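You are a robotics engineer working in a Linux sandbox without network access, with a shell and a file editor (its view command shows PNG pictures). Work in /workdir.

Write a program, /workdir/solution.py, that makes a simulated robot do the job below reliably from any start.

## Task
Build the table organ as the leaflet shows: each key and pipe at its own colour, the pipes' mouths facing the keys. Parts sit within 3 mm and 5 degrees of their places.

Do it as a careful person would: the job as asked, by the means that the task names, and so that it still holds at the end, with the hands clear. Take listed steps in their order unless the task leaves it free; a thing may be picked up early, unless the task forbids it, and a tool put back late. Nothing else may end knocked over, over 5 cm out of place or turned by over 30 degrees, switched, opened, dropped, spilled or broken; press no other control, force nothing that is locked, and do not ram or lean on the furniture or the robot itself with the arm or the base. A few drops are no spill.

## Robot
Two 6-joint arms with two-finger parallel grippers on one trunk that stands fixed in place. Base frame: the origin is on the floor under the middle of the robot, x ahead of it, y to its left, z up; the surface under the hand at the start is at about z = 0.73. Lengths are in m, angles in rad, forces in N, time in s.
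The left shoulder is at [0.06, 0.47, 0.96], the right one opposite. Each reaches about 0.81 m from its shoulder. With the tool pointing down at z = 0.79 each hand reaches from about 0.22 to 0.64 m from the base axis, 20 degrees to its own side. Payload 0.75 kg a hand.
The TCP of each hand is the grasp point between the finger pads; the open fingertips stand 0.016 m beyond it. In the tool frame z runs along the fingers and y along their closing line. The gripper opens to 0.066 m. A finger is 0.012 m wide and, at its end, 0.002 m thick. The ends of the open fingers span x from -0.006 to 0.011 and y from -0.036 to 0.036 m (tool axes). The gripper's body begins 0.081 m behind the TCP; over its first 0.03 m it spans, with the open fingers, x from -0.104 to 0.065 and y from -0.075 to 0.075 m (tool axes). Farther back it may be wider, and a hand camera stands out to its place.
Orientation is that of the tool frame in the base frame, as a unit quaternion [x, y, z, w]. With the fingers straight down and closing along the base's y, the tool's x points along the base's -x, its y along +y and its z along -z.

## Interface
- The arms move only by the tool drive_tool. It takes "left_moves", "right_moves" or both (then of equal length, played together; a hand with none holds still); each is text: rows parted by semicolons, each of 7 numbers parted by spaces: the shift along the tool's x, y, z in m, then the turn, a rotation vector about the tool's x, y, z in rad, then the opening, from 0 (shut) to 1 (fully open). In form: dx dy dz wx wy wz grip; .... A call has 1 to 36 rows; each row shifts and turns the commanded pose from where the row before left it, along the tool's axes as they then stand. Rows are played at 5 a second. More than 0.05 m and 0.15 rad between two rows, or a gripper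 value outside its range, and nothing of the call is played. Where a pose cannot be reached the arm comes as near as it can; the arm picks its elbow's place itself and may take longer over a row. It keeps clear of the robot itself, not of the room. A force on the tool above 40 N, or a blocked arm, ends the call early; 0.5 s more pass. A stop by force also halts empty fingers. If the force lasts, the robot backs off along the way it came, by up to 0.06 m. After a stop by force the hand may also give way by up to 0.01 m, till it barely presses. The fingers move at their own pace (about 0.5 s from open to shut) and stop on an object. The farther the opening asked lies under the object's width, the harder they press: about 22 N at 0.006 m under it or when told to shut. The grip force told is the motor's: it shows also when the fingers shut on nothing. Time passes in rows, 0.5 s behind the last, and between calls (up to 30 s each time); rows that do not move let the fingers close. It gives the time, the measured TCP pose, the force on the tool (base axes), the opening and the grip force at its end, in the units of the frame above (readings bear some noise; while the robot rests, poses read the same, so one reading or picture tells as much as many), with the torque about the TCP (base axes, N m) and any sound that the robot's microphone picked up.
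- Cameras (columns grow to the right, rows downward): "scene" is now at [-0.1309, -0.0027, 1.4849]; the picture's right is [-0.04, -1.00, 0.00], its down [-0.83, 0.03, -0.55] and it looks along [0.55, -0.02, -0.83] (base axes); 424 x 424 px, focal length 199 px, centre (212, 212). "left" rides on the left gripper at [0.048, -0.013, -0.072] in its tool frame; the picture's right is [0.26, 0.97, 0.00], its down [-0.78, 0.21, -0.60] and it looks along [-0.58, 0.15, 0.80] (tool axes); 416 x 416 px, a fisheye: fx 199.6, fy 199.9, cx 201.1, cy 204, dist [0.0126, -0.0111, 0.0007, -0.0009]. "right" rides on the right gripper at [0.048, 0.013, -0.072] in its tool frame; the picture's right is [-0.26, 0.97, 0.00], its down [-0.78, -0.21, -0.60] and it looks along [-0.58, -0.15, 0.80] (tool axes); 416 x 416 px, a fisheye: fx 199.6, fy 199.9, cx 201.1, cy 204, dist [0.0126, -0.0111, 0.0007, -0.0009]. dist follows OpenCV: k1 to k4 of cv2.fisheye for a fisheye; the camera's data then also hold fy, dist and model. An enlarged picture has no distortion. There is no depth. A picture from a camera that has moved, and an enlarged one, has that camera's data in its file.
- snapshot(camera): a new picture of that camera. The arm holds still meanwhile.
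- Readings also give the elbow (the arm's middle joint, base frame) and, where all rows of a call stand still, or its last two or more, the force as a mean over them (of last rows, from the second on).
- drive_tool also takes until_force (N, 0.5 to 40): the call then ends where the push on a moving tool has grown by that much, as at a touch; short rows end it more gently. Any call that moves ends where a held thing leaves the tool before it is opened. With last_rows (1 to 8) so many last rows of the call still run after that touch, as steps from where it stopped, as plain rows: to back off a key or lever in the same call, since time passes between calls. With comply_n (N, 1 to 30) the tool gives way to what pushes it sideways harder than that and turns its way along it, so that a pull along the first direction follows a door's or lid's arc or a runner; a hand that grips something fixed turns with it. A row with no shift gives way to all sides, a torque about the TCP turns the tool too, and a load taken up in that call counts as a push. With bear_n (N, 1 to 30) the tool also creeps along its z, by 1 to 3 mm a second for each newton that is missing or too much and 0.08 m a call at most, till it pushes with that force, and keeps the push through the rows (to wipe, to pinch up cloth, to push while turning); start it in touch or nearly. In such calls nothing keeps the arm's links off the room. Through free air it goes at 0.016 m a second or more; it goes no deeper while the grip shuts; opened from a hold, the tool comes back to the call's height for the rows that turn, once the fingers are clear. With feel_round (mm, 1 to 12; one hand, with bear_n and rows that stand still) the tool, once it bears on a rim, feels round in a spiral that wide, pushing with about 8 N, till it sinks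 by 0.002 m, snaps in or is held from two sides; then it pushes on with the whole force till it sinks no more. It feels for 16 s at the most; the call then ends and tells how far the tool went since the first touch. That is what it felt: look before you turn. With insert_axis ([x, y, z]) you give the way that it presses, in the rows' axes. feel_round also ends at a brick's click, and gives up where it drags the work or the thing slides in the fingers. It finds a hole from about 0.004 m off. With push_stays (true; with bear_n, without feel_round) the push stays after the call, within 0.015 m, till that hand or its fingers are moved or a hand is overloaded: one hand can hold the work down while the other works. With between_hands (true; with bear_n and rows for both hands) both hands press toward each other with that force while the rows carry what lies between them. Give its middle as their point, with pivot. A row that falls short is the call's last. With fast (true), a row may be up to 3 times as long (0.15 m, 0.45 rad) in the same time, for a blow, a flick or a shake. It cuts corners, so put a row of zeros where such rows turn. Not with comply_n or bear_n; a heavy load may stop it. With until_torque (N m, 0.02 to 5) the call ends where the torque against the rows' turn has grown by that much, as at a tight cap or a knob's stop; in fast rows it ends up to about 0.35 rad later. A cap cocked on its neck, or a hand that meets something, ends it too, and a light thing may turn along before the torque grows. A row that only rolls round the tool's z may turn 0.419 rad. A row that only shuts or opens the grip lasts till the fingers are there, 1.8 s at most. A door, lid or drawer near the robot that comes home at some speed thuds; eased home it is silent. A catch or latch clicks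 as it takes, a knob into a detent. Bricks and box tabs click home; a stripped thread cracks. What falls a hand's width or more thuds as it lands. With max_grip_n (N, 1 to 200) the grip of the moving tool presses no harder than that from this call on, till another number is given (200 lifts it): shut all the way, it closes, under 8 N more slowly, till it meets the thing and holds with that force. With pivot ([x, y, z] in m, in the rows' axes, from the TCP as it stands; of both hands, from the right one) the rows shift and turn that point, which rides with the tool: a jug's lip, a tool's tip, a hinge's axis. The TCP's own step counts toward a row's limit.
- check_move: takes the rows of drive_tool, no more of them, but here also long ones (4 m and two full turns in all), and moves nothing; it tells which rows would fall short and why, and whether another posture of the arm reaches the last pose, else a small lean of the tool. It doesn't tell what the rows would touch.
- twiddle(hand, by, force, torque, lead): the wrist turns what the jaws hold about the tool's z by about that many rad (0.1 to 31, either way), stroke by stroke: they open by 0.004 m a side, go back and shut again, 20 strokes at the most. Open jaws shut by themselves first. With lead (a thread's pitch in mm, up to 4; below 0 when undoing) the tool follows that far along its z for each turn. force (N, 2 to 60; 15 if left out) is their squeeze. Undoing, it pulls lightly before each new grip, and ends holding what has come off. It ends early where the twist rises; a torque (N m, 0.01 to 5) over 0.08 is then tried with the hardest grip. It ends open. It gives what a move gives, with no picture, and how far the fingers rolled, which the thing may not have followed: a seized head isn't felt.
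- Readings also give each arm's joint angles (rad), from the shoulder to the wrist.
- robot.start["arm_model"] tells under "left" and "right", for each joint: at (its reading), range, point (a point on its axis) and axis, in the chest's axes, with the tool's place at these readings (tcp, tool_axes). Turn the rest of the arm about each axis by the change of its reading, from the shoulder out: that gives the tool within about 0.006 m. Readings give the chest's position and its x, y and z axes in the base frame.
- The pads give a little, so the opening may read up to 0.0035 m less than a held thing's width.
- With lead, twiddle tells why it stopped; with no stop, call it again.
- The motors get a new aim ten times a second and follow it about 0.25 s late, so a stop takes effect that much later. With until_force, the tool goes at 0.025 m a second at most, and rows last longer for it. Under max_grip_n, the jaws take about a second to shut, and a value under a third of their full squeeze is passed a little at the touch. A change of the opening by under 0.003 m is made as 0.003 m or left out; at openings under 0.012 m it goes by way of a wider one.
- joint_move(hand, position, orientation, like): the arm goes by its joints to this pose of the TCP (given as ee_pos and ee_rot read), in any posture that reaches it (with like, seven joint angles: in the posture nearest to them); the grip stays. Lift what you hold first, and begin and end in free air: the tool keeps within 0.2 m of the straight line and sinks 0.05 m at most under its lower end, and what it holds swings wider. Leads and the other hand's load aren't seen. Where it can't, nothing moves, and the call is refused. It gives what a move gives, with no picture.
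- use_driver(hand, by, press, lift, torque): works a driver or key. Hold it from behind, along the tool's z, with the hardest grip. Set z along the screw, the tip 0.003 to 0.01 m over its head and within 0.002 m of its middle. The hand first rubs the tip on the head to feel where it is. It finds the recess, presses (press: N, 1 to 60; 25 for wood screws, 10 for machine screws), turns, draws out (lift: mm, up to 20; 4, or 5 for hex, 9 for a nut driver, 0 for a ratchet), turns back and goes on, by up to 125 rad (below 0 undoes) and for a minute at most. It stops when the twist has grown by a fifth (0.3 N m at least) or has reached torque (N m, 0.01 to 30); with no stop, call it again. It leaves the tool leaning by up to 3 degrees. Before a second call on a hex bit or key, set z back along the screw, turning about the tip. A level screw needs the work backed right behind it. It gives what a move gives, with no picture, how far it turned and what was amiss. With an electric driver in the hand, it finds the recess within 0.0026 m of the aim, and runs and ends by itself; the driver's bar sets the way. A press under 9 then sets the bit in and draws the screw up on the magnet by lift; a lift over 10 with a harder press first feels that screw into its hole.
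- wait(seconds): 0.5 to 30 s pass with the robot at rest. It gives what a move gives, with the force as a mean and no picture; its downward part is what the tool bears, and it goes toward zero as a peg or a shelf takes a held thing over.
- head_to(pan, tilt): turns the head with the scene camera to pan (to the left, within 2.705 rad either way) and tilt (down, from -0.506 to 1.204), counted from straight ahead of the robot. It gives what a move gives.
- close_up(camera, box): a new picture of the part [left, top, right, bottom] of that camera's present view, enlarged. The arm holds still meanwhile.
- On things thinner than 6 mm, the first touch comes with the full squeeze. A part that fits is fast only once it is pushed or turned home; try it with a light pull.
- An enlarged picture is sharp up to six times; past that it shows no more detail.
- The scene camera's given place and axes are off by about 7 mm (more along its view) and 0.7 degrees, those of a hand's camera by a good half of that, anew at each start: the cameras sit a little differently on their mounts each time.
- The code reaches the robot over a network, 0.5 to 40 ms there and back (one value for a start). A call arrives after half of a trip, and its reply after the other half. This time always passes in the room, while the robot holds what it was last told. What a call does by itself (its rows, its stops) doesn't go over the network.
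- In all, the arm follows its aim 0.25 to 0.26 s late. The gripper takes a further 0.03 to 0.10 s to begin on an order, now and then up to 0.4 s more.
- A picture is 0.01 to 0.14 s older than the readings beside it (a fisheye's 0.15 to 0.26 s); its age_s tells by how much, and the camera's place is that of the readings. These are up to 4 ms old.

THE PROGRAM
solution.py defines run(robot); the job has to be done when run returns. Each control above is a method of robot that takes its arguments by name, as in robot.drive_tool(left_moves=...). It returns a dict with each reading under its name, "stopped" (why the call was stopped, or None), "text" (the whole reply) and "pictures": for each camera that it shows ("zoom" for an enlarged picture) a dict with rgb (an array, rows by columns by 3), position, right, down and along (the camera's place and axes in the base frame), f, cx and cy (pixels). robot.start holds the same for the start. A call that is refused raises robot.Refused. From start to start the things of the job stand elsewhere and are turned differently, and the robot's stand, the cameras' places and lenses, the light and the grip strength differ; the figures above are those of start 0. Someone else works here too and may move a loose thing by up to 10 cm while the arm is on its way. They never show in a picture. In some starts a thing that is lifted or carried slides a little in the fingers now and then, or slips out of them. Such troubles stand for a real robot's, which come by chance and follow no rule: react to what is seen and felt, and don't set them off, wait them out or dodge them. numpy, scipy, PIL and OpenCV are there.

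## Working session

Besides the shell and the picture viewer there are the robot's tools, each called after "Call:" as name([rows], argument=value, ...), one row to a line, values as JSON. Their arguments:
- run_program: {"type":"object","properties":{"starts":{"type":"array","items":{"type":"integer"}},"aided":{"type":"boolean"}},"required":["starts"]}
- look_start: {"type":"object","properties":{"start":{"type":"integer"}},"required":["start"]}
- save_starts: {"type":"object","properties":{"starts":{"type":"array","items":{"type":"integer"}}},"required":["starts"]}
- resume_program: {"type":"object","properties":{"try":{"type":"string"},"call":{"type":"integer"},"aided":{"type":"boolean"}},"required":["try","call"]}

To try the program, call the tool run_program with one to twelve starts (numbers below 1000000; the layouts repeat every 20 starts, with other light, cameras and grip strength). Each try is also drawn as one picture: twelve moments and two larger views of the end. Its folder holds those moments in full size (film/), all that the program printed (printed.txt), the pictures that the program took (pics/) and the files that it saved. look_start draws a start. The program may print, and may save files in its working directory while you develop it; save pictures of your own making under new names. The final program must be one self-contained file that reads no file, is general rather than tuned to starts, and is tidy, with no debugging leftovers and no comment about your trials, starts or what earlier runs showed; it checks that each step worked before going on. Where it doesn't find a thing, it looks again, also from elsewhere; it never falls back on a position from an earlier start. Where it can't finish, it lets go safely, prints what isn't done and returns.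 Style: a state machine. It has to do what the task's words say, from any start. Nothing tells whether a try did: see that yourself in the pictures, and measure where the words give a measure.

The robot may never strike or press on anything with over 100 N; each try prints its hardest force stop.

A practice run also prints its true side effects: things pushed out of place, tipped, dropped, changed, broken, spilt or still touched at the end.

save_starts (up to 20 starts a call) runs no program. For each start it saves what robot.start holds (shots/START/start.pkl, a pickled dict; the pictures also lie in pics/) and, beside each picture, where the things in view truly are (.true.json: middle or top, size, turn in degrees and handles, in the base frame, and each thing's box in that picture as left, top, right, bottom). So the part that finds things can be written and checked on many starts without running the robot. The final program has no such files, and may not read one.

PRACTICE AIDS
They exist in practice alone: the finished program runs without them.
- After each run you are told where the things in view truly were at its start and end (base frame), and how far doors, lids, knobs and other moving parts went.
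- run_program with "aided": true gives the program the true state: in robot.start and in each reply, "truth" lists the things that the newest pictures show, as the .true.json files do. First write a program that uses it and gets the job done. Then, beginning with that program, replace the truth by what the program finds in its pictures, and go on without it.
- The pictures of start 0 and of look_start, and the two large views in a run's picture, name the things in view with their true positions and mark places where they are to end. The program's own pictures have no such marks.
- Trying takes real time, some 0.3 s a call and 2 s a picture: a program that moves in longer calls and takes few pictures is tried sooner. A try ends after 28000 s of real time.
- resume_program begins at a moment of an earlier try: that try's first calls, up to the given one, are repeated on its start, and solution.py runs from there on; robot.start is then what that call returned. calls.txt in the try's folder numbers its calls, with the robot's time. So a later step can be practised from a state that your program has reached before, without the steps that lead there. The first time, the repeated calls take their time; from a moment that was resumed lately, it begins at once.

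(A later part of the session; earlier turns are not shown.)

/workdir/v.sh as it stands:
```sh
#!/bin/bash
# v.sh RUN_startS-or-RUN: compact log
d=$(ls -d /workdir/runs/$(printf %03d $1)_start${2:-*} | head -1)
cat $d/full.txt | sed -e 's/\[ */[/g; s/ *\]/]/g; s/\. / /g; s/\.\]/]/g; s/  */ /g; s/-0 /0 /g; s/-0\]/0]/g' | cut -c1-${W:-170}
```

Call:
run_program(starts=[207,221,222,223,224,225,226,227,228,230,231,232])

```text
start 207: the program ran to its end; ended at 1329 s after 1371 calls; force stops 0; side effects: none; picture: runs/036_start207/film.png
truly, at the start (base frame, m): organ wind chest middle [0.507, -0.026, 0.769], turned -90.0 degrees; black key rail middle [0.269, -0.088, 0.748], turned -92.0 degrees; pipe rack board middle [0.333, 0.051, 0.75], turned -92.0 degrees; red organ key middle [0.539, -0.341, 0.738], turned -73.0 degrees; orange organ key middle [0.335, -0.45, 0.738], turned -168.0 degrees; yellow organ key middle [0.471, -0.484, 0.738], turned -147.0 degrees; green organ key middle [0.355, -0.179, 0.738], turned -77.0 degrees; teal organ key middle [0.407, -0.467, 0.738], turned 6.0 degrees; blue organ key middle [0.361, -0.283, 0.738], turned -112.0 degrees; purple organ key middle [0.414, -0.363, 0.738], turned -97.0 degrees; pink organ key middle [0.541, -0.261, 0.738], turned -93.0 degrees; red lipped organ pipe middle [0.558, 0.262, 0.841], turned -92.0 degrees; orange lipped organ pipe middle [0.579, 0.377, 0.833], turned -114.0 degrees; yellow lipped organ pipe middle [0.547, 0.205, 0.825], turned -95.0 degrees; green lipped organ pipe middle [0.568, 0.319, 0.821], turned -80.0 degrees; teal lipped organ pipe middle [0.497, 0.332, 0.815], turned -106.0 degrees
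truly, at the end (base frame, m): organ wind chest middle [0.507, -0.026, 0.769], turned -90.0 degrees; black key rail middle [0.5, -0.026, 0.804], turned 90.0 degrees; pipe rack board middle [0.564, -0.026, 0.806], turned -90.0 degrees; red organ key middle [0.468, 0.1, 0.804], turned -90.0 degrees; orange organ key middle [0.468, 0.063, 0.804], turned -90.0 degrees; yellow organ key middle [0.468, 0.027, 0.804], turned -89.0 degrees; green organ key middle [0.467, -0.009, 0.804], turned -90.0 degrees; teal organ key middle [0.467, -0.044, 0.804], turned -90.0 degrees; blue organ key middle [0.467, -0.08, 0.804], turned -90.0 degrees; purple organ key middle [0.467, -0.116, 0.804], turned -90.0 degrees; pink organ key middle [0.468, -0.152, 0.804], turned -90.0 degrees; red lipped organ pipe middle [0.562, 0.1, 0.891], turned -90.0 degrees; orange lipped organ pipe middle [0.562, 0.064, 0.883], turned -90.0 degrees; yellow lipped organ pipe middle [0.562, 0.028, 0.875], turned -90.0 degrees; green lipped organ pipe middle [0.562, -0.008, 0.872], turned -90.0 degrees; teal lipped organ pipe middle [0.562, -0.044, 0.865], turned -90.0 degrees
Setback: the red key can't be taken to its place as it is held.
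The organ is built.

start 221: the program ran to its end; ended at 1511 s after 1552 calls; force stops 0; side effects: none; picture: runs/036_start221/film.png
truly, at the start (base frame, m): organ wind chest middle [0.45, -0.051, 0.769], turned -89.0 degrees; black key rail middle [0.225, 0.056, 0.748], turned -91.0 degrees; pipe rack board middle [0.282, 0.026, 0.75], turned -92.0 degrees; red organ key middle [0.457, -0.342, 0.738], turned -75.0 degrees; orange organ key middle [0.286, -0.421, 0.738], turned -82.0 degrees; yellow organ key middle [0.483, -0.553, 0.738], turned 108.0 degrees; green organ key middle [0.249, -0.194, 0.738], turned -91.0 degrees; teal organ key middle [0.303, -0.5, 0.738], turned 90.0 degrees; blue organ key middle [0.435, -0.399, 0.738], turned -101.0 degrees; purple organ key middle [0.33, -0.268, 0.738], turned -84.0 degrees; pink organ key middle [0.451, -0.284, 0.738], turned -105.0 degrees; red lipped organ pipe middle [0.517, 0.313, 0.841], turned -54.0 degrees; orange lipped organ pipe middle [0.463, 0.415, 0.833], turned -76.0 degrees; yellow lipped organ pipe middle [0.545, 0.262, 0.825], turned -57.0 degrees; green lipped organ pipe middle [0.49, 0.364, 0.821], turned -42.0 degrees; teal lipped organ pipe middle [0.426, 0.33, 0.815], turned -68.0 degrees
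truly, at the end (base frame, m): organ wind chest middle [0.45, -0.051, 0.769], turned -89.0 degrees; black key rail middle [0.443, -0.051, 0.805], turned -89.0 degrees; pipe rack board middle [0.507, -0.05, 0.806], turned -89.0 degrees; red organ key middle [0.408, 0.073, 0.804], turned -89.0 degrees; orange organ key middle [0.409, 0.039, 0.804], turned -89.0 degrees; yellow organ key middle [0.41, 0.002, 0.804], turned -89.0 degrees; green organ key middle [0.41, -0.034, 0.804], turned -89.0 degrees; teal organ key middle [0.41, -0.07, 0.804], turned -89.0 degrees; blue organ key middle [0.411, -0.105, 0.804], turned -89.0 degrees; purple organ key middle [0.411, -0.141, 0.804], turned -89.0 degrees; pink organ key middle [0.413, -0.177, 0.804], turned -89.0 degrees; red lipped organ pipe middle [0.503, 0.075, 0.891], turned -89.0 degrees; orange lipped organ pipe middle [0.503, 0.039, 0.883], turned -89.0 degrees; yellow lipped organ pipe middle [0.504, 0.004, 0.875], turned -89.0 degrees; green lipped organ pipe middle [0.504, -0.032, 0.872], turned -92.0 degrees; teal lipped organ pipe middle [0.506, -0.068, 0.865], turned -90.0 degrees
Setback: the orange key isn't where it was.
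Setback: the orange pipe doesn't sit right.
Setback: the orange pipe has to be set in anew.
Setback: the red pipe doesn't sit right.
Setback: the red pipe doesn't sit right.
The organ is built.

start 222: the program ran to its end; ended at 1435 s after 1446 calls; force stops 0; side effects: none; picture: runs/036_start222/film.png
truly, at the start (base frame, m): organ wind chest middle [0.482, 0.022, 0.769], turned -92.0 degrees; black key rail middle [0.259, 0.022, 0.748], turned -91.0 degrees; pipe rack board middle [0.342, 0.027, 0.75], turned -85.0 degrees; red organ key middle [0.532, -0.27, 0.738], turned -80.0 degrees; orange organ key middle [0.461, -0.406, 0.738], turned -96.0 degrees; yellow organ key middle [0.515, -0.485, 0.738], turned -178.0 degrees; green organ key middle [0.362, -0.231, 0.738], turned -106.0 degrees; teal organ key middle [0.278, -0.462, 0.738], turned 36.0 degrees; blue organ key middle [0.506, -0.341, 0.738], turned -114.0 degrees; purple organ key middle [0.378, -0.33, 0.738], turned -81.0 degrees; pink organ key middle [0.477, -0.203, 0.738], turned -100.0 degrees; red lipped organ pipe middle [0.549, 0.339, 0.841], turned -65.0 degrees; orange lipped organ pipe middle [0.515, 0.451, 0.833], turned -87.0 degrees; yellow lipped organ pipe middle [0.567, 0.284, 0.825], turned -68.0 degrees; green lipped organ pipe middle [0.532, 0.395, 0.821], turned -53.0 degrees; teal lipped organ pipe middle [0.463, 0.374, 0.815], turned -79.0 degrees
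truly, at the end (base frame, m): organ wind chest middle [0.483, 0.022, 0.769], turned -92.0 degrees; black key rail middle [0.475, 0.021, 0.805], turned -92.0 degrees; pipe rack board middle [0.538, 0.02, 0.806], turned -92.0 degrees; red organ key middle [0.447, 0.149, 0.804], turned -92.0 degrees; orange organ key middle [0.445, 0.114, 0.804], turned -93.0 degrees; yellow organ key middle [0.444, 0.078, 0.804], turned -92.0 degrees; green organ key middle [0.443, 0.041, 0.804], turned -92.0 degrees; teal organ key middle [0.443, 0.006, 0.804], turned -92.0 degrees; blue organ key middle [0.441, -0.03, 0.804], turned -92.0 degrees; purple organ key middle [0.439, -0.067, 0.804], turned -93.0 degrees; pink organ key middle [0.439, -0.103, 0.804], turned -92.0 degrees; red lipped organ pipe middle [0.541, 0.146, 0.891], turned -92.0 degrees; orange lipped organ pipe middle [0.54, 0.109, 0.883], turned -92.0 degrees; yellow lipped organ pipe middle [0.539, 0.073, 0.875], turned -91.0 degrees; green lipped organ pipe middle [0.537, 0.037, 0.872], turned -92.0 degrees; teal lipped organ pipe middle [0.537, 0.002, 0.865], turned -92.0 degrees
Setback: the red key can't be taken to its place as it is held.
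Setback: the orange key can't be taken to its place as it is held.
Setback: the yellow key isn't where it was.
The organ is built.

start 223: the program ran to its end; ended at 1334 s after 1367 calls; force stops 0; side effects: none; picture: runs/036_start223/film.png
truly, at the start (base frame, m): organ wind chest middle [0.487, 0.013, 0.769], turned -91.0 degrees; black key rail middle [0.278, -0.01, 0.748], turned -89.0 degrees; pipe rack board middle [0.358, 0.013, 0.75], turned -90.0 degrees; red organ key middle [0.454, -0.296, 0.738], turned -92.0 degrees; orange organ key middle [0.347, -0.377, 0.738], turned -63.0 degrees; yellow organ key middle [0.491, -0.453, 0.738], turned 158.0 degrees; green organ key middle [0.325, -0.222, 0.738], turned 110.0 degrees; teal organ key middle [0.286, -0.492, 0.738], turned 144.0 degrees; blue organ key middle [0.562, -0.329, 0.738], turned -117.0 degrees; purple organ key middle [0.301, -0.294, 0.738], turned -73.0 degrees; pink organ key middle [0.562, -0.229, 0.738], turned 3.0 degrees; red lipped organ pipe middle [0.471, 0.332, 0.841], turned -74.0 degrees; orange lipped organ pipe middle [0.455, 0.448, 0.833], turned -96.0 degrees; yellow lipped organ pipe middle [0.479, 0.275, 0.825], turned -77.0 degrees; green lipped organ pipe middle [0.463, 0.389, 0.821], turned -62.0 degrees; teal lipped organ pipe middle [0.391, 0.38, 0.815], turned -88.0 degrees
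truly, at the end (base frame, m): organ wind chest middle [0.487, 0.013, 0.769], turned -91.0 degrees; black key rail middle [0.479, 0.013, 0.804], turned -91.0 degrees; pipe rack board middle [0.544, 0.012, 0.806], turned -91.0 degrees; red organ key middle [0.448, 0.14, 0.804], turned -92.0 degrees; orange organ key middle [0.449, 0.103, 0.804], turned -90.0 degrees; yellow organ key middle [0.447, 0.067, 0.804], turned -90.0 degrees; green organ key middle [0.448, 0.032, 0.804], turned -90.0 degrees; teal organ key middle [0.446, -0.005, 0.804], turned -91.0 degrees; blue organ key middle [0.447, -0.041, 0.804], turned -90.0 degrees; purple organ key middle [0.447, -0.076, 0.804], turned -91.0 degrees; pink organ key middle [0.445, -0.113, 0.804], turned -90.0 degrees; red lipped organ pipe middle [0.544, 0.138, 0.891], turned -91.0 degrees; orange lipped organ pipe middle [0.543, 0.103, 0.883], turned -90.0 degrees; yellow lipped organ pipe middle [0.542, 0.067, 0.875], turned -90.0 degrees; green lipped organ pipe middle [0.542, 0.031, 0.872], turned -91.0 degrees; teal lipped organ pipe middle [0.542, -0.006, 0.865], turned -90.0 degrees
Setback: the teal key isn't where it was.
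Setback: the pipe rack can't be lined up.
The organ is built.

start 224: the program ran to its end; ended at 1631 s after 1619 calls; force stops 2, the hardest at 48 N; side effects: none; picture: runs/036_start224/film.png
truly, at the start (base frame, m): organ wind chest middle [0.491, -0.014, 0.769], turned -87.0 degrees; black key rail middle [0.263, -0.049, 0.748], turned -88.0 degrees; pipe rack board middle [0.326, 0.024, 0.75], turned -92.0 degrees; red organ key middle [0.601, -0.303, 0.738], turned -62.0 degrees; orange organ key middle [0.354, -0.395, 0.738], turned -96.0 degrees; yellow organ key middle [0.562, -0.482, 0.738], turned -30.0 degrees; green organ key middle [0.363, -0.254, 0.738], turned -96.0 degrees; teal organ key middle [0.441, -0.523, 0.738], turned 109.0 degrees; blue organ key middle [0.517, -0.33, 0.738], turned -12.0 degrees; purple organ key middle [0.361, -0.312, 0.738], turned -82.0 degrees; pink organ key middle [0.483, -0.229, 0.738], turned 76.0 degrees; red lipped organ pipe middle [0.586, 0.307, 0.841], turned -89.0 degrees; orange lipped organ pipe middle [0.6, 0.423, 0.833], turned -111.0 degrees; yellow lipped organ pipe middle [0.58, 0.25, 0.825], turned -92.0 degrees; green lipped organ pipe middle [0.593, 0.365, 0.821], turned -77.0 degrees; teal lipped organ pipe middle [0.522, 0.374, 0.815], turned -103.0 degrees
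truly, at the end (base frame, m): organ wind chest middle [0.471, 0.007, 0.769], turned -85.0 degrees; black key rail middle [0.463, 0.006, 0.805], turned -85.0 degrees; pipe rack board middle [0.526, 0.012, 0.806], turned -85.0 degrees; red organ key middle [0.42, 0.129, 0.804], turned -85.0 degrees; orange organ key middle [0.423, 0.093, 0.804], turned -85.0 degrees; yellow organ key middle [0.426, 0.056, 0.804], turned -85.0 degrees; green organ key middle [0.429, 0.022, 0.804], turned -85.0 degrees; teal organ key middle [0.433, -0.014, 0.804], turned -85.0 degrees; blue organ key middle [0.436, -0.05, 0.804], turned -85.0 degrees; purple organ key middle [0.439, -0.086, 0.804], turned -85.0 degrees; pink organ key middle [0.442, -0.123, 0.804], turned -85.0 degrees; red lipped organ pipe middle [0.514, 0.136, 0.891], turned -85.0 degrees; orange lipped organ pipe middle [0.516, 0.101, 0.883], turned -85.0 degrees; yellow lipped organ pipe middle [0.52, 0.065, 0.875], turned -85.0 degrees; green lipped organ pipe middle [0.523, 0.03, 0.872], turned -85.0 degrees; teal lipped organ pipe middle [0.526, -0.007, 0.865], turned -85.0 degrees
Setback: the red key can't be taken to its place as it is held.
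Setback: the blue key doesn't go in.
Setback: the key rail doesn't go in.
Setback: the left arm was stopped: stopped (left hand): the force on the tool passed its limit at 40 N (the readings are from after the stop); the com
Setback: the left arm was stopped: stopped (left hand): the force on the tool passed its limit at 48 N (the readings are from after the stop); the com
Setback: the left arm finds no free way.
Setback: the chest isn't where it was.
Setback: the orange pipe doesn't sit right.
Setback: the orange pipe doesn't sit right.
The organ is built.

start 225: the program ran to its end; ended at 1209 s after 1262 calls; force stops 0; side effects: none; picture: runs/036_start225/film.png
truly, at the start (base frame, m): organ wind chest middle [0.493, -0.05, 0.769], turned -90.0 degrees; black key rail middle [0.265, -0.043, 0.748], turned -96.0 degrees; pipe rack board middle [0.352, -0.054, 0.75], turned -98.0 degrees; red organ key middle [0.494, -0.343, 0.738], turned -112.0 degrees; orange organ key middle [0.376, -0.391, 0.738], turned -99.0 degrees; yellow organ key middle [0.425, -0.525, 0.738], turned -41.0 degrees; green organ key middle [0.359, -0.256, 0.738], turned 88.0 degrees; teal organ key middle [0.282, -0.376, 0.738], turned -8.0 degrees; blue organ key middle [0.49, -0.453, 0.738], turned 179.0 degrees; purple organ key middle [0.369, -0.327, 0.738], turned -97.0 degrees; pink organ key middle [0.469, -0.266, 0.738], turned 78.0 degrees; red lipped organ pipe middle [0.455, 0.23, 0.841], turned -88.0 degrees; orange lipped organ pipe middle [0.467, 0.346, 0.833], turned -110.0 degrees; yellow lipped organ pipe middle [0.449, 0.172, 0.825], turned -91.0 degrees; green lipped organ pipe middle [0.461, 0.287, 0.821], turned -76.0 degrees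; teal lipped organ pipe middle [0.389, 0.295, 0.815], turned -102.0 degrees
truly, at the end (base frame, m): organ wind chest middle [0.493, -0.05, 0.769], turned -90.0 degrees; black key rail middle [0.486, -0.05, 0.805], turned 90.0 degrees; pipe rack board middle [0.549, -0.051, 0.806], turned -90.0 degrees; red organ key middle [0.454, 0.076, 0.804], turned -90.0 degrees; orange organ key middle [0.453, 0.04, 0.804], turned -90.0 degrees; yellow organ key middle [0.454, 0.004, 0.804], turned -90.0 degrees; green organ key middle [0.454, -0.032, 0.804], turned -90.0 degrees; teal organ key middle [0.453, -0.069, 0.804], turned -90.0 degrees; blue organ key middle [0.453, -0.104, 0.804], turned -90.0 degrees; purple organ key middle [0.454, -0.141, 0.804], turned -90.0 degrees; pink organ key middle [0.454, -0.176, 0.804], turned -90.0 degrees; red lipped organ pipe middle [0.548, 0.076, 0.891], turned -90.0 degrees; orange lipped organ pipe middle [0.548, 0.039, 0.883], turned -90.0 degrees; yellow lipped organ pipe middle [0.548, 0.003, 0.875], turned -90.0 degrees; green lipped organ pipe middle [0.548, -0.032, 0.872], turned -89.0 degrees; teal lipped organ pipe middle [0.548, -0.069, 0.865], turned -90.0 degrees
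Setback: the yellow key isn't where it was.
Setback: the right arm was stopped: stopped (right hand): the held thing left the tool; the commanded pose is now the measured one.
The organ is built.

start 226: the program ran to its end; ended at 1387 s after 1424 calls; force stops 0; side effects: none; picture: runs/036_start226/film.png
truly, at the start (base frame, m): organ wind chest middle [0.479, 0.02, 0.769], turned -92.0 degrees; black key rail middle [0.266, -0.018, 0.748], turned -95.0 degrees; pipe rack board middle [0.346, 0.0, 0.75], turned -91.0 degrees; red organ key middle [0.498, -0.258, 0.738], turned -73.0 degrees; orange organ key middle [0.432, -0.409, 0.738], turned -89.0 degrees; yellow organ key middle [0.534, -0.482, 0.738], turned -127.0 degrees; green organ key middle [0.339, -0.236, 0.738], turned 112.0 degrees; teal organ key middle [0.411, -0.498, 0.738], turned -52.0 degrees; blue organ key middle [0.469, -0.342, 0.738], turned -113.0 degrees; purple organ key middle [0.335, -0.309, 0.738], turned -106.0 degrees; pink organ key middle [0.58, -0.268, 0.738], turned 171.0 degrees; red lipped organ pipe middle [0.382, 0.302, 0.841], turned -108.0 degrees; orange lipped organ pipe middle [0.434, 0.407, 0.833], turned -130.0 degrees; yellow lipped organ pipe middle [0.357, 0.25, 0.825], turned -111.0 degrees; green lipped organ pipe middle [0.408, 0.354, 0.821], turned -96.0 degrees; teal lipped organ pipe middle [0.343, 0.386, 0.815], turned -122.0 degrees
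truly, at the end (base frame, m): organ wind chest middle [0.479, 0.02, 0.769], turned -92.0 degrees; black key rail middle [0.471, 0.02, 0.805], turned -92.0 degrees; pipe rack board middle [0.535, 0.018, 0.806], turned -92.0 degrees; red organ key middle [0.444, 0.147, 0.804], turned -93.0 degrees; orange organ key middle [0.443, 0.111, 0.804], turned -92.0 degrees; yellow organ key middle [0.44, 0.075, 0.804], turned -92.0 degrees; green organ key middle [0.439, 0.04, 0.804], turned -92.0 degrees; teal organ key middle [0.438, 0.003, 0.804], turned -92.0 degrees; blue organ key middle [0.436, -0.032, 0.804], turned -92.0 degrees; purple organ key middle [0.435, -0.068, 0.804], turned -92.0 degrees; pink organ key middle [0.434, -0.104, 0.804], turned -93.0 degrees; red lipped organ pipe middle [0.538, 0.143, 0.891], turned -93.0 degrees; orange lipped organ pipe middle [0.537, 0.108, 0.883], turned -92.0 degrees; yellow lipped organ pipe middle [0.536, 0.072, 0.875], turned -92.0 degrees; green lipped organ pipe middle [0.534, 0.035, 0.872], turned -92.0 degrees; teal lipped organ pipe middle [0.533, 0.0, 0.865], turned -92.0 degrees
Setback: the red key can't be taken to its place as it is held.
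Setback: the purple pipe isn't where it was.
The organ is built.

start 227: the program ran to its end; ended at 1365 s after 1404 calls; force stops 0; side effects: none; picture: runs/036_start227/film.png
truly, at the start (base frame, m): organ wind chest middle [0.507, -0.026, 0.769], turned -90.0 degrees; black key rail middle [0.269, -0.088, 0.748], turned -92.0 degrees; pipe rack board middle [0.333, 0.051, 0.75], turned -92.0 degrees; red organ key middle [0.539, -0.341, 0.738], turned -73.0 degrees; orange organ key middle [0.335, -0.45, 0.738], turned -168.0 degrees; yellow organ key middle [0.471, -0.484, 0.738], turned -147.0 degrees; green organ key middle [0.355, -0.179, 0.738], turned -77.0 degrees; teal organ key middle [0.407, -0.467, 0.738], turned 6.0 degrees; blue organ key middle [0.361, -0.283, 0.738], turned -112.0 degrees; purple organ key middle [0.414, -0.363, 0.738], turned -97.0 degrees; pink organ key middle [0.541, -0.261, 0.738], turned -93.0 degrees; red lipped organ pipe middle [0.558, 0.262, 0.841], turned -92.0 degrees; orange lipped organ pipe middle [0.579, 0.377, 0.833], turned -114.0 degrees; yellow lipped organ pipe middle [0.547, 0.205, 0.825], turned -95.0 degrees; green lipped organ pipe middle [0.568, 0.319, 0.821], turned -80.0 degrees; teal lipped organ pipe middle [0.497, 0.332, 0.815], turned -106.0 degrees
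truly, at the end (base frame, m): organ wind chest middle [0.507, -0.026, 0.769], turned -90.0 degrees; black key rail middle [0.499, -0.027, 0.804], turned 90.0 degrees; pipe rack board middle [0.563, -0.026, 0.806], turned -90.0 degrees; red organ key middle [0.466, 0.1, 0.804], turned -90.0 degrees; orange organ key middle [0.466, 0.063, 0.804], turned -90.0 degrees; yellow organ key middle [0.466, 0.027, 0.804], turned -90.0 degrees; green organ key middle [0.466, -0.008, 0.804], turned -90.0 degrees; teal organ key middle [0.467, -0.044, 0.804], turned -90.0 degrees; blue organ key middle [0.466, -0.081, 0.804], turned -90.0 degrees; purple organ key middle [0.467, -0.116, 0.804], turned -90.0 degrees; pink organ key middle [0.468, -0.152, 0.804], turned -90.0 degrees; red lipped organ pipe middle [0.561, 0.1, 0.891], turned -90.0 degrees; orange lipped organ pipe middle [0.561, 0.064, 0.883], turned -90.0 degrees; yellow lipped organ pipe middle [0.561, 0.028, 0.875], turned -90.0 degrees; green lipped organ pipe middle [0.562, -0.009, 0.872], turned -91.0 degrees; teal lipped organ pipe middle [0.562, -0.044, 0.865], turned -90.0 degrees
Setback: the red key can't be taken to its place as it is held.
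Setback: the yellow pipe doesn't sit right.
The organ is built.

start 228: the program ran to its end; ended at 1209 s after 1220 calls; force stops 0; side effects: none; picture: runs/036_start228/film.png
truly, at the start (base frame, m): organ wind chest middle [0.44, -0.062, 0.769], turned -93.0 degrees; black key rail middle [0.222, 0.103, 0.748], turned -87.0 degrees; pipe rack board middle [0.287, -0.056, 0.75], turned -87.0 degrees; red organ key middle [0.494, -0.342, 0.738], turned -107.0 degrees; orange organ key middle [0.299, -0.406, 0.738], turned 112.0 degrees; yellow organ key middle [0.5, -0.5, 0.738], turned 36.0 degrees; green organ key middle [0.254, -0.293, 0.738], turned -75.0 degrees; teal organ key middle [0.296, -0.477, 0.738], turned -61.0 degrees; blue organ key middle [0.457, -0.403, 0.738], turned -79.0 degrees; purple organ key middle [0.36, -0.341, 0.738], turned -73.0 degrees; pink organ key middle [0.517, -0.281, 0.738], turned 75.0 degrees; red lipped organ pipe middle [0.439, 0.271, 0.841], turned -80.0 degrees; orange lipped organ pipe middle [0.436, 0.388, 0.833], turned -102.0 degrees; yellow lipped organ pipe middle [0.441, 0.213, 0.825], turned -83.0 degrees; green lipped organ pipe middle [0.437, 0.329, 0.821], turned -68.0 degrees; teal lipped organ pipe middle [0.365, 0.327, 0.815], turned -94.0 degrees
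truly, at the end (base frame, m): organ wind chest middle [0.44, -0.062, 0.769], turned -93.0 degrees; black key rail middle [0.433, -0.062, 0.805], turned 87.0 degrees; pipe rack board middle [0.496, -0.065, 0.806], turned 87.0 degrees; red organ key middle [0.407, 0.065, 0.804], turned -92.0 degrees; orange organ key middle [0.406, 0.03, 0.804], turned -93.0 degrees; yellow organ key middle [0.403, -0.007, 0.804], turned -92.0 degrees; green organ key middle [0.402, -0.042, 0.804], turned -93.0 degrees; teal organ key middle [0.399, -0.079, 0.804], turned -93.0 degrees; blue organ key middle [0.398, -0.113, 0.804], turned -93.0 degrees; purple organ key middle [0.396, -0.15, 0.804], turned -93.0 degrees; pink organ key middle [0.393, -0.187, 0.804], turned -93.0 degrees; red lipped organ pipe middle [0.501, 0.061, 0.891], turned -93.0 degrees; orange lipped organ pipe middle [0.5, 0.025, 0.883], turned -92.0 degrees; yellow lipped organ pipe middle [0.498, -0.011, 0.875], turned -93.0 degrees; green lipped organ pipe middle [0.496, -0.046, 0.872], turned -93.0 degrees; teal lipped organ pipe middle [0.495, -0.083, 0.865], turned -93.0 degrees
Setback: the orange key isn't where it was.
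The organ is built.

start 230: the program ran to its end; ended at 1156 s after 1192 calls; force stops 0; side effects: none; picture: runs/036_start230/film.png
truly, at the start (base frame, m): organ wind chest middle [0.543, -0.15, 0.769], turned -93.0 degrees; black key rail middle [0.317, -0.207, 0.748], turned -90.0 degrees; pipe rack board middle [0.397, -0.115, 0.75], turned -87.0 degrees; red organ key middle [0.666, -0.389, 0.738], turned -109.0 degrees; orange organ key middle [0.324, -0.467, 0.738], turned 18.0 degrees; yellow organ key middle [0.557, -0.582, 0.738], turned -85.0 degrees; green organ key middle [0.401, -0.377, 0.738], turned -95.0 degrees; teal organ key middle [0.458, -0.509, 0.738], turned 50.0 degrees; blue organ key middle [0.633, -0.505, 0.738], turned -45.0 degrees; purple organ key middle [0.416, -0.434, 0.738], turned -77.0 degrees; pink organ key middle [0.554, -0.425, 0.738], turned -90.0 degrees; red lipped organ pipe middle [0.566, 0.153, 0.841], turned -111.0 degrees; orange lipped organ pipe middle [0.623, 0.254, 0.833], turned -133.0 degrees; yellow lipped organ pipe middle [0.537, 0.102, 0.825], turned -114.0 degrees; green lipped organ pipe middle [0.594, 0.203, 0.821], turned -99.0 degrees; teal lipped organ pipe middle [0.532, 0.239, 0.815], turned -125.0 degrees
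truly, at the end (base frame, m): organ wind chest middle [0.543, -0.15, 0.769], turned -93.0 degrees; black key rail middle [0.535, -0.15, 0.805], turned 87.0 degrees; pipe rack board middle [0.599, -0.153, 0.806], turned -93.0 degrees; red organ key middle [0.51, -0.022, 0.804], turned -93.0 degrees; orange organ key middle [0.508, -0.058, 0.804], turned -92.0 degrees; yellow organ key middle [0.505, -0.095, 0.804], turned -93.0 degrees; green organ key middle [0.504, -0.131, 0.804], turned -93.0 degrees; teal organ key middle [0.503, -0.167, 0.804], turned -93.0 degrees; blue organ key middle [0.502, -0.202, 0.804], turned -92.0 degrees; purple organ key middle [0.499, -0.238, 0.804], turned -93.0 degrees; pink organ key middle [0.497, -0.274, 0.804], turned -93.0 degrees; red lipped organ pipe middle [0.604, -0.028, 0.891], turned -93.0 degrees; orange lipped organ pipe middle [0.602, -0.063, 0.883], turned -93.0 degrees; yellow lipped organ pipe middle [0.6, -0.1, 0.875], turned -93.0 degrees; green lipped organ pipe middle [0.599, -0.135, 0.872], turned -93.0 degrees; teal lipped organ pipe middle [0.597, -0.171, 0.865], turned -93.0 degrees
The organ is built.

start 231: the program ran to its end; ended at 1572 s after 1579 calls; force stops 0; side effects: none; picture: runs/036_start231/film.png
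truly, at the start (base frame, m): organ wind chest middle [0.545, 0.056, 0.769], turned -92.0 degrees; black key rail middle [0.3, 0.068, 0.748], turned -90.0 degrees; pipe rack board middle [0.391, 0.055, 0.75], turned -87.0 degrees; red organ key middle [0.556, -0.237, 0.738], turned -89.0 degrees; orange organ key middle [0.381, -0.287, 0.738], turned -85.0 degrees; yellow organ key middle [0.507, -0.414, 0.738], turned 50.0 degrees; green organ key middle [0.429, -0.174, 0.738], turned 118.0 degrees; teal organ key middle [0.348, -0.392, 0.738], turned 169.0 degrees; blue organ key middle [0.492, -0.339, 0.738], turned -98.0 degrees; purple organ key middle [0.425, -0.242, 0.738], turned -83.0 degrees; pink organ key middle [0.568, -0.175, 0.738], turned -75.0 degrees; red lipped organ pipe middle [0.474, 0.353, 0.841], turned -105.0 degrees; orange lipped organ pipe middle [0.52, 0.46, 0.833], turned -127.0 degrees; yellow lipped organ pipe middle [0.451, 0.3, 0.825], turned -108.0 degrees; green lipped organ pipe middle [0.497, 0.406, 0.821], turned -93.0 degrees; teal lipped organ pipe middle [0.431, 0.435, 0.815], turned -119.0 degrees
truly, at the end (base frame, m): organ wind chest middle [0.501, 0.052, 0.769], turned -92.0 degrees; black key rail middle [0.493, 0.053, 0.805], turned -92.0 degrees; pipe rack board middle [0.556, 0.05, 0.806], turned -92.0 degrees; red organ key middle [0.465, 0.18, 0.804], turned -92.0 degrees; orange organ key middle [0.463, 0.144, 0.804], turned -92.0 degrees; yellow organ key middle [0.462, 0.108, 0.804], turned -92.0 degrees; green organ key middle [0.462, 0.072, 0.804], turned -92.0 degrees; teal organ key middle [0.46, 0.035, 0.804], turned -91.0 degrees; blue organ key middle [0.458, -0.001, 0.804], turned -92.0 degrees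; purple organ key middle [0.459, -0.036, 0.804], turned -91.0 degrees; pink organ key middle [0.458, -0.073, 0.804], turned -92.0 degrees; red lipped organ pipe middle [0.558, 0.177, 0.891], turned -92.0 degrees; orange lipped organ pipe middle [0.557, 0.141, 0.883], turned -92.0 degrees; yellow lipped organ pipe middle [0.556, 0.105, 0.875], turned -92.0 degrees; green lipped organ pipe middle [0.555, 0.069, 0.872], turned -92.0 degrees; teal lipped organ pipe middle [0.554, 0.032, 0.865], turned -92.0 degrees
Setback: the red key can't be taken to its place as it is held.
Setback: the red pipe doesn't sit right.
The organ is built.

start 232: the program ran to its end; ended at 3360 s after 3017 calls; force stops 0; side effects: none; picture: runs/036_start232/film.png
truly, at the start (base frame, m): organ wind chest middle [0.526, -0.037, 0.769], turned -89.0 degrees; black key rail middle [0.318, 0.0, 0.748], turned -86.0 degrees; pipe rack board middle [0.38, 0.002, 0.75], turned -90.0 degrees; red organ key middle [0.542, -0.348, 0.738], turned -92.0 degrees; orange organ key middle [0.344, -0.412, 0.738], turned -69.0 degrees; yellow organ key middle [0.582, -0.556, 0.738], turned 53.0 degrees; green organ key middle [0.429, -0.282, 0.738], turned -50.0 degrees; teal organ key middle [0.463, -0.578, 0.738], turned 148.0 degrees; blue organ key middle [0.485, -0.47, 0.738], turned 147.0 degrees; purple organ key middle [0.357, -0.357, 0.738], turned -92.0 degrees; pink organ key middle [0.551, -0.278, 0.738], turned -96.0 degrees; red lipped organ pipe middle [0.603, 0.309, 0.841], turned -66.0 degrees; orange lipped organ pipe middle [0.571, 0.421, 0.833], turned -88.0 degrees; yellow lipped organ pipe middle [0.62, 0.254, 0.825], turned -69.0 degrees;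 green lipped organ pipe middle [0.587, 0.365, 0.821], turned -54.0 degrees; teal lipped organ pipe middle [0.518, 0.345, 0.815], turned -80.0 degrees
truly, at the end (base frame, m): organ wind chest middle [0.525, -0.038, 0.769], turned -89.0 degrees; black key rail middle [0.517, -0.039, 0.805], turned -89.0 degrees; pipe rack board middle [0.581, -0.037, 0.806], turned -89.0 degrees; red organ key middle [0.359, -0.522, 0.738], turned 146.0 degrees; orange organ key middle [0.344, -0.412, 0.738], turned -69.0 degrees; yellow organ key middle [0.485, 0.016, 0.804], turned -89.0 degrees; green organ key middle [0.485, -0.021, 0.804], turned -89.0 degrees; teal organ key middle [0.463, -0.578, 0.738], turned 148.0 degrees; blue organ key middle [0.487, -0.092, 0.804], turned -89.0 degrees; purple organ key middle [0.487, -0.128, 0.804], turned -90.0 degrees; pink organ key middle [0.551, -0.278, 0.738], turned -96.0 degrees; red lipped organ pipe middle [0.577, 0.089, 0.891], turned -88.0 degrees; orange lipped organ pipe middle [0.578, 0.053, 0.883], turned -89.0 degrees; yellow lipped organ pipe middle [0.579, 0.017, 0.875], turned -89.0 degrees; green lipped organ pipe middle [0.579, -0.019, 0.872], turned -88.0 degrees; teal lipped organ pipe middle [0.58, -0.055, 0.865], turned -88.0 degrees
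Setback: the red key isn't where it was.
Setback: the red key isn't where it was.
Setback: the red key isn't to be seen.
Setback: the red key isn't where it was.
Setback: the red key can't be taken to its place as it is held.
Setback: the red key isn't where it was.
Setback: the red key isn't to be seen.
Setback: the red key isn't where it was.
Setback: the orange key isn't where it was.
Setback: the orange key isn't where it was.
Setback: the orange key isn't to be seen.
Setback: the orange key isn't where it was.
Not in place: red key, orange key, teal key, pink key.
```

```bash
cd /workdir && cat v2.sh && head -c 9000 runs/036_start232/full.txt | cut -c1-200
```

```text
#!/bin/bash
# v2.sh RUN START: terse log
W=400 /workdir/v.sh $1 $2 | grep -vE "^ [0-9]+ \[|onchest.*[0-9] $" | sed -E 's/ q\[[^]]*\]//g; s/ cost/ c/g; s/tip//g; s/right \[/R[/g; s/left \[/L[/g; s/; the commanded pose.*//; s/ x\[[^]]* (-?)[0-9.]+\]/ x\1/g; s/gap/g/g; s/joint_move it found.*//; s/ off \[.*//' | cut -c1-${W:-130}
   nofit 14 orange key 0.48 39
   nofit 14 teal key 0.38 29
   nofit 14 teal key 0.37 28
   nofit 14 blue key 0.49 34
   nofit 14 blue key 0.47 33
   nofit 14 teal key 0.38 29
   nofit 14 teal key 0.37 28
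   nofit 14 blue key 0.49 34
   nofit 14 blue key 0.47 33
survey [14] missing [] chest [519.19 -32.26] -88.2
   nofit 42 chest 0.63 227
   nofit 60 chest 0.62 224
calibrated [70] [array([  7.,   4.,  -7., -17., -31.,  34.]), array([ -3.,   2., -12., -37.,  17., -11.])] [array([-2. , -0.5,  1.9,  2.1, -0. , -2.3]), array([-2.5, -8.3, -6.2,  1.8, -1.3,  0.1])] [ 
survey [76] missing [] chest [532.22 -39.18] -89.0
[79 92s] red key: right tip[  0. -14.   6.] z[ 0.   0.2 -1. ] x[-0.  -1.  -0.2] q[ 0.3  0.7  1.7 -0.1  0.6  0.4] gap16 cost0.07
   nofit 84 red key 0.36 41
Setback: the red key isn't where it was.
survey [91] missing [] chest [532.22 -39.19] -89.0
[94 108s] red key: right tip[  0. -32.   5.] z[ 0.  0. -1.] x[-0. -1. -0.] q[0.3 0.7 1.5 0.  0.9 0.3] gap16 cost0.10
Setback: the red key isn't where it was.
   nofit 109 red key 0.38 23
   nofit 109 red key 0.38 23
survey [109] missing ['red key'] chest [532.22 -39.17] -89.0
looked [145] missing ['red key']
Setback: the red key isn't to be seen.
   nofit 152 red key 0.44 28
   nofit 152 red key 0.49 21
  found 152 red key [ 548. -350.  730.] [-92.   0.   0.] 0.80 [ 0.97  0.    0.    0.    0.   -0.19 -0.8  -0.92]
survey [152] missing [] chest [532.23 -39.17] -89.0
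  examined red key [ 0.97  0.    0.    0.    0.   -0.19 -0.8  -0.92]
[155 167s] red key: right tip[  0. -32.   6.] z[ 0.   0.2 -1. ] x[-0.  -1.  -0.2] q[ 0.3  0.6  1.7 -0.1  0.6  0.4] gap16 cost0.11
Setback: the red key isn't where it was.
   nofit 167 red key 0.49 21
   nofit 167 red key 0.45 29
  found 167 red key [ 548. -350.  730.] [-92.   0.   0.] 0.81 [ 0.97  0.    0.    0.    0.   -0.17 -0.79 -0.93]
survey [167] missing [] chest [532.24 -39.16] -89.0
  examined red key [ 0.97  0.    0.    0.    0.   -0.17 -0.79 -0.93]
[170 180s] red key: right tip[  0. -14.   6.] z[ 0.   0.2 -1. ] x[-0.   1.   0.2] q[ 0.3  0.7  1.7 -0.1  0.6 -2.7] gap16 cost0.15
  closed [186] w19.0 off [ 0.5 -0.7  0.   0.2  0.1  0. ]
  next [189] 
Setback: the red key can't be taken to its place as it is held.
  set down [197] [ 377.92 -501.76  797.46]
survey [203] missing [] chest [532.25 -39.15] -89.0
  examined red key [ 0.97  0.    0.    0.    0.   -0.17 -0.79 -0.93]
[206 219s] red key: right tip[ 0. 32.  7.] z[ 0.  -0.6 -0.8] x[ 0.  -0.8  0.6] q[-0.7  0.5  2.3  1.1  0.7  0.5] gap16 cost0.22
Setback: the red key isn't where it was.
   nofit 218 red key 0.41 33
   nofit 218 red key 0.41 33
   nofit 218 red key 0.41 33
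   nofit 218 red key 0.41 33
   nofit 218 red key 0.31 26
   nofit 218 red key 0.45 36
   nofit 218 red key 0.37 34
   nofit 218 red key 0.35 29
   nofit 218 red key 0.44 36
   nofit 218 red key 0.48 29
survey [218] missing ['red key'] chest [532.21 -39.18] -89.0
   nofit 222 red key 0.31 24
   nofit 222 red key 0.31 24
   nofit 222 red key 0.36 28
   nofit 222 red key 0.37 28
   nofit 222 red key 0.31 24
   nofit 222 red key 0.36 28
   nofit 222 red key 0.36 35
   nofit 222 red key 0.32 33
looked [253] missing ['red key']
Setback: the red key isn't to be seen.
   nofit 260 red key 0.42 34
   nofit 260 red key 0.41 33
   nofit 260 red key 0.42 34
   nofit 260 red key 0.41 33
   nofit 260 red key 0.32 24
   nofit 260 red key 0.45 35
   nofit 260 red key 0.41 34
   nofit 260 red key 0.43 33
   nofit 260 red key 0.44 36
   nofit 260 red key 0.40 33
   nofit 260 red key 0.47 28
   nofit 260 red key 0.47 35
   nofit 260 red key 0.44 32
   nofit 260 red key 0.40 30
  found 260 red key [ 365. -523.  730.] [146.   0.   0.] 0.72 [ 0.99  0.    0.    0.    0.   -0.82 -0.85 -0.93]
survey [260] missing [] chest [532.25 -39.17] -89.0
  examined red key [ 0.99  0.    0.    0.    0.   -0.82 -0.85 -0.93]
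[263 277s] red key: right tip[ 0. 10.  7.] z[ 0.  -0.4 -0.9] x[ 0.  -0.9  0.4] q[-0.5  0.4  2.4  0.9  0.5  0.8] gap16 cost0.11
Setback: the red key isn't where it was.
   nofit 275 red key 0.41 33
   nofit 275 red key 0.41 33
   nofit 275 red key 0.41 33
   nofit 275 red key 0.41 33
   nofit 275 red key 0.45 35
   nofit 275 red key 0.36 32
   nofit 275 red key 0.39 32
   nofit 275 red key 0.40 33
   nofit 275 red key 0.47 28
   nofit 275 red key 0.39 30
   nofit 275 red key 0.47 36
   nofit 275 red key 0.46 34
  TWIN 275 red key [  0. 180.   0.] [ 0.99  0.    0.    0.    0.   -0.7  -0.85 -0.93]
  found 275 red key [ 365. -523.  731.] [144.   0.  -0.] 0.76 [ 0.99  0.    0.    0.    0.   -0.7  -0.85 -0.93]
survey [275] missing [] chest [532.22 -39.17] -89.0
[278 293s] orange key: right tip[ 0. 10.  7.] z[ 0.  -0.4 -0.9] x[ 0.  -0.9  0.4] q[ 0.2  0.6  1.9 -0.1  1.  -0.1] gap16 cost0.11
Setback: the orange key isn't where it was.
survey [292] missing [] chest [532.23 -39.17] -89.0
[295 311s] orange key: right tip[ 0. 10.  7.] z[ 0.  -0.6 -0.8] x[ 0.  -0.8  0.6] q[ 0.2  0.7  1.8 -0.1  1.3 -0.1] gap16 cost0.17
Setback: the orange key isn't where it was.
survey [312] missing ['orange key'] chest [532.24 -39.16] -89.0
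looked [346] missing ['orange key']
Setback: the orange key isn't to be seen.
   nofit 353 orange key 0.44 37
   nofit 353 orange key 0.45 36
   nofit 353 orange key 0.41 32
  found 353 orange key [ 350. -413.  730.] [-69.   0.   0.] 0.89 [ 0.94  0.    0.    0.    0.   -0.5  -0.62 -0.89]
survey [353] missing [] chest [532.22 -39.18] -89.0
  examined orange key [ 0.94  0.    0.    0.    0.   -0.5  -0.62 -0.89]
[356 369s] orange key: right tip[ 0. 32.  7.] z[ 0.  -0.4 -0.9] x[ 0.  -0.9  0.4] q[ 0.2  0.6  1.8 -0.1  1.1 -0.1] gap11 cost0.28
Setback: the orange key isn't where it was.
   nofit 373 orange key 0.45 36
   nofit 373 orange key 0.41 32
   nofit 373 orange key 0.44 37
  found 373 orange key [ 350. -413.  730.] [-69.   0.   0.] 0.89 [ 0.94  0.    0.    0.    0.   -0.51 -0.63 -0.89]
survey [373] missing [] chest [532.22 -39.18] -89.0
  examined orange key [ 0.94  0.    0.    0.    0.   -0.51 -0.63 -0.89]
[376 388s] orange key: right tip[ 0. 32.  6.] z[ 0.  -0.2 -1. ] x[ 0.  -1.   0.2] q[ 0.2  0.5  2.  -0.   0.8 -0.1] gap11 cost0.22
Setback: the orange key isn't where it was.
   nofit 391 orange key 0.49 38
   nofit 391 orange key 0.46 37
   nofit 391 orange key 0.32 27
   nofit 391 orange key 0.34 24
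   nofit 391 orange key 0.33 24
   nofit 391 orange key 0.36 26
   nofit 391 orange key 0.38 27
survey [391] missing ['orange key'] chest [532.21 -39.17] -89.0
looked [427] missing ['orange key']
Setback: the orange key isn't to be seen.
   nofit 434 orange key 0.45 36
   nofit 434 orange key 0.41 32
   nofit 434 orange key 0.44 37
  found 434 orange key [ 350. -413.  730.] [-69.   0.   0.] 0.89 [ 0.94  0.    0.    0.    0.   -0.49 -0.61 -0.89]
survey [434] missing [] chest [532.23 -39.17] -89.0
  examined orange key [ 0.94  0.    0.    0.    0.   -0.49 -0.61 -0.89]
[437 450s] orange key: right tip[ 0. 10.  6.] z[ 0.  -0.2 -1. ] x[ 0.  -1.   0.2] q[ 0.2  0.5  2.1 -0.   0.8 -0.1] gap16 cost0.06
Setback: the orange key isn't where it was.
   nofit 449 orange key 0.45 36
   nofit 449 orange key 0.41 32
   nofit 449 orange key 0.44 37
  found 449 orange key [ 350. -413.  730.] [-69.   0.   0.] 0.89 [ 0.94  0.    0.    0.    0.   -0.48 -0.63 -0.89]
survey [449] missing [] chest [532.22 -39.17] -89.0
  examined orange key [ 0.94  0.    0.    0.    0.   -0.48 -0.63 -0.89]
[452 463s] orange key: right tip[ 0. 32.  5.] z[ 0.  0. -1.] x[-0. -1. -0.] q[ 0.2  0.4  2.2  0.   0.5 -0.1] gap16 cost0.10
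Setback: the orange key isn't where it was.
   nofit 464 orange key 0.49 38
   nofit 464 orange key 0.46 37
   nofit 464 orange key 0.46 37
   nofit 464 orange key 0.49 36
   nofit 464 orange key 0.33 23
   nofit 464 orange key 0.43 23
   nofit 464 orange key 0.35 26
   nofit 464 orange key 0.36 26
survey [464] missing ['orange key'] chest [532.22 -39.17] -89.0
looked [499] missing ['orange key']
[503 515s] yellow key: right tip[ 0. 32.  6.] z[ 0.  -0.2 -1. ] x[ 0.  -1.   0.2] q[-0.1  0.7  1.6 -0.2  0.7 -2.4] gap16 cost0.12
  closed [519] w19.2 off [ 0.2 -0.3 -1.3 -0.2 -0.1 -0.6]
  next [522] right tip[-0. 32.  7.] z[ 0.  -0.2 -1. ] x[ 0.  -1.   0.2] q[ 1.1  0.1  2.3 -2.1  0.8 -2.1] gap14 cost0.34 | left tip[  0. -32.   7.] z[ 0.   0.6 -0.8] x[-0.   0.8  0.6] q[ 1.3  0.6  1.6 
  closed [546] w19.4 off [ 0.1 -0.   0.6 -0.   0.1 -0.5]
  next [556] left tip[ -0. -31.   7.] z[ 0.   0.6 -0.8] x[0.  0.8 0.6] q[ 1.   0.9  1.2 -0.7  0.9 -1.7] gap9 cost0.53
   562 [-3.8  0.2 32.6] [-4.3  0.2 32.6] rot [0.  1.2 1. ] 0.70 0.70 0.99 0.00 
   566 [ 0.2 -0.7 20.6] [ 0.2 -0.7 20.6] rot [ 0.  -0.   0.1] 0.70 0.69 0.99 0.00 
   570 [-1.   0.1 16.7] [-1.   0.1 16.6] rot [-0.1 -0.   0.1] 0.72 0.71 0.99 0.00 
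   575 [-0.8  0.6 18.2] [-0.7  0.6 17.9] rot [-0.5 -0.2 -0.1] 0.74 0.78 1.00 0.00 
   579 [-0.2  1.7 -1.5] [-0.3  1.7 -0.9] rot [ 1.1 -0.1  0.3] 0.79 0.75 1.00 0.00 
   onchest 583 ye
```

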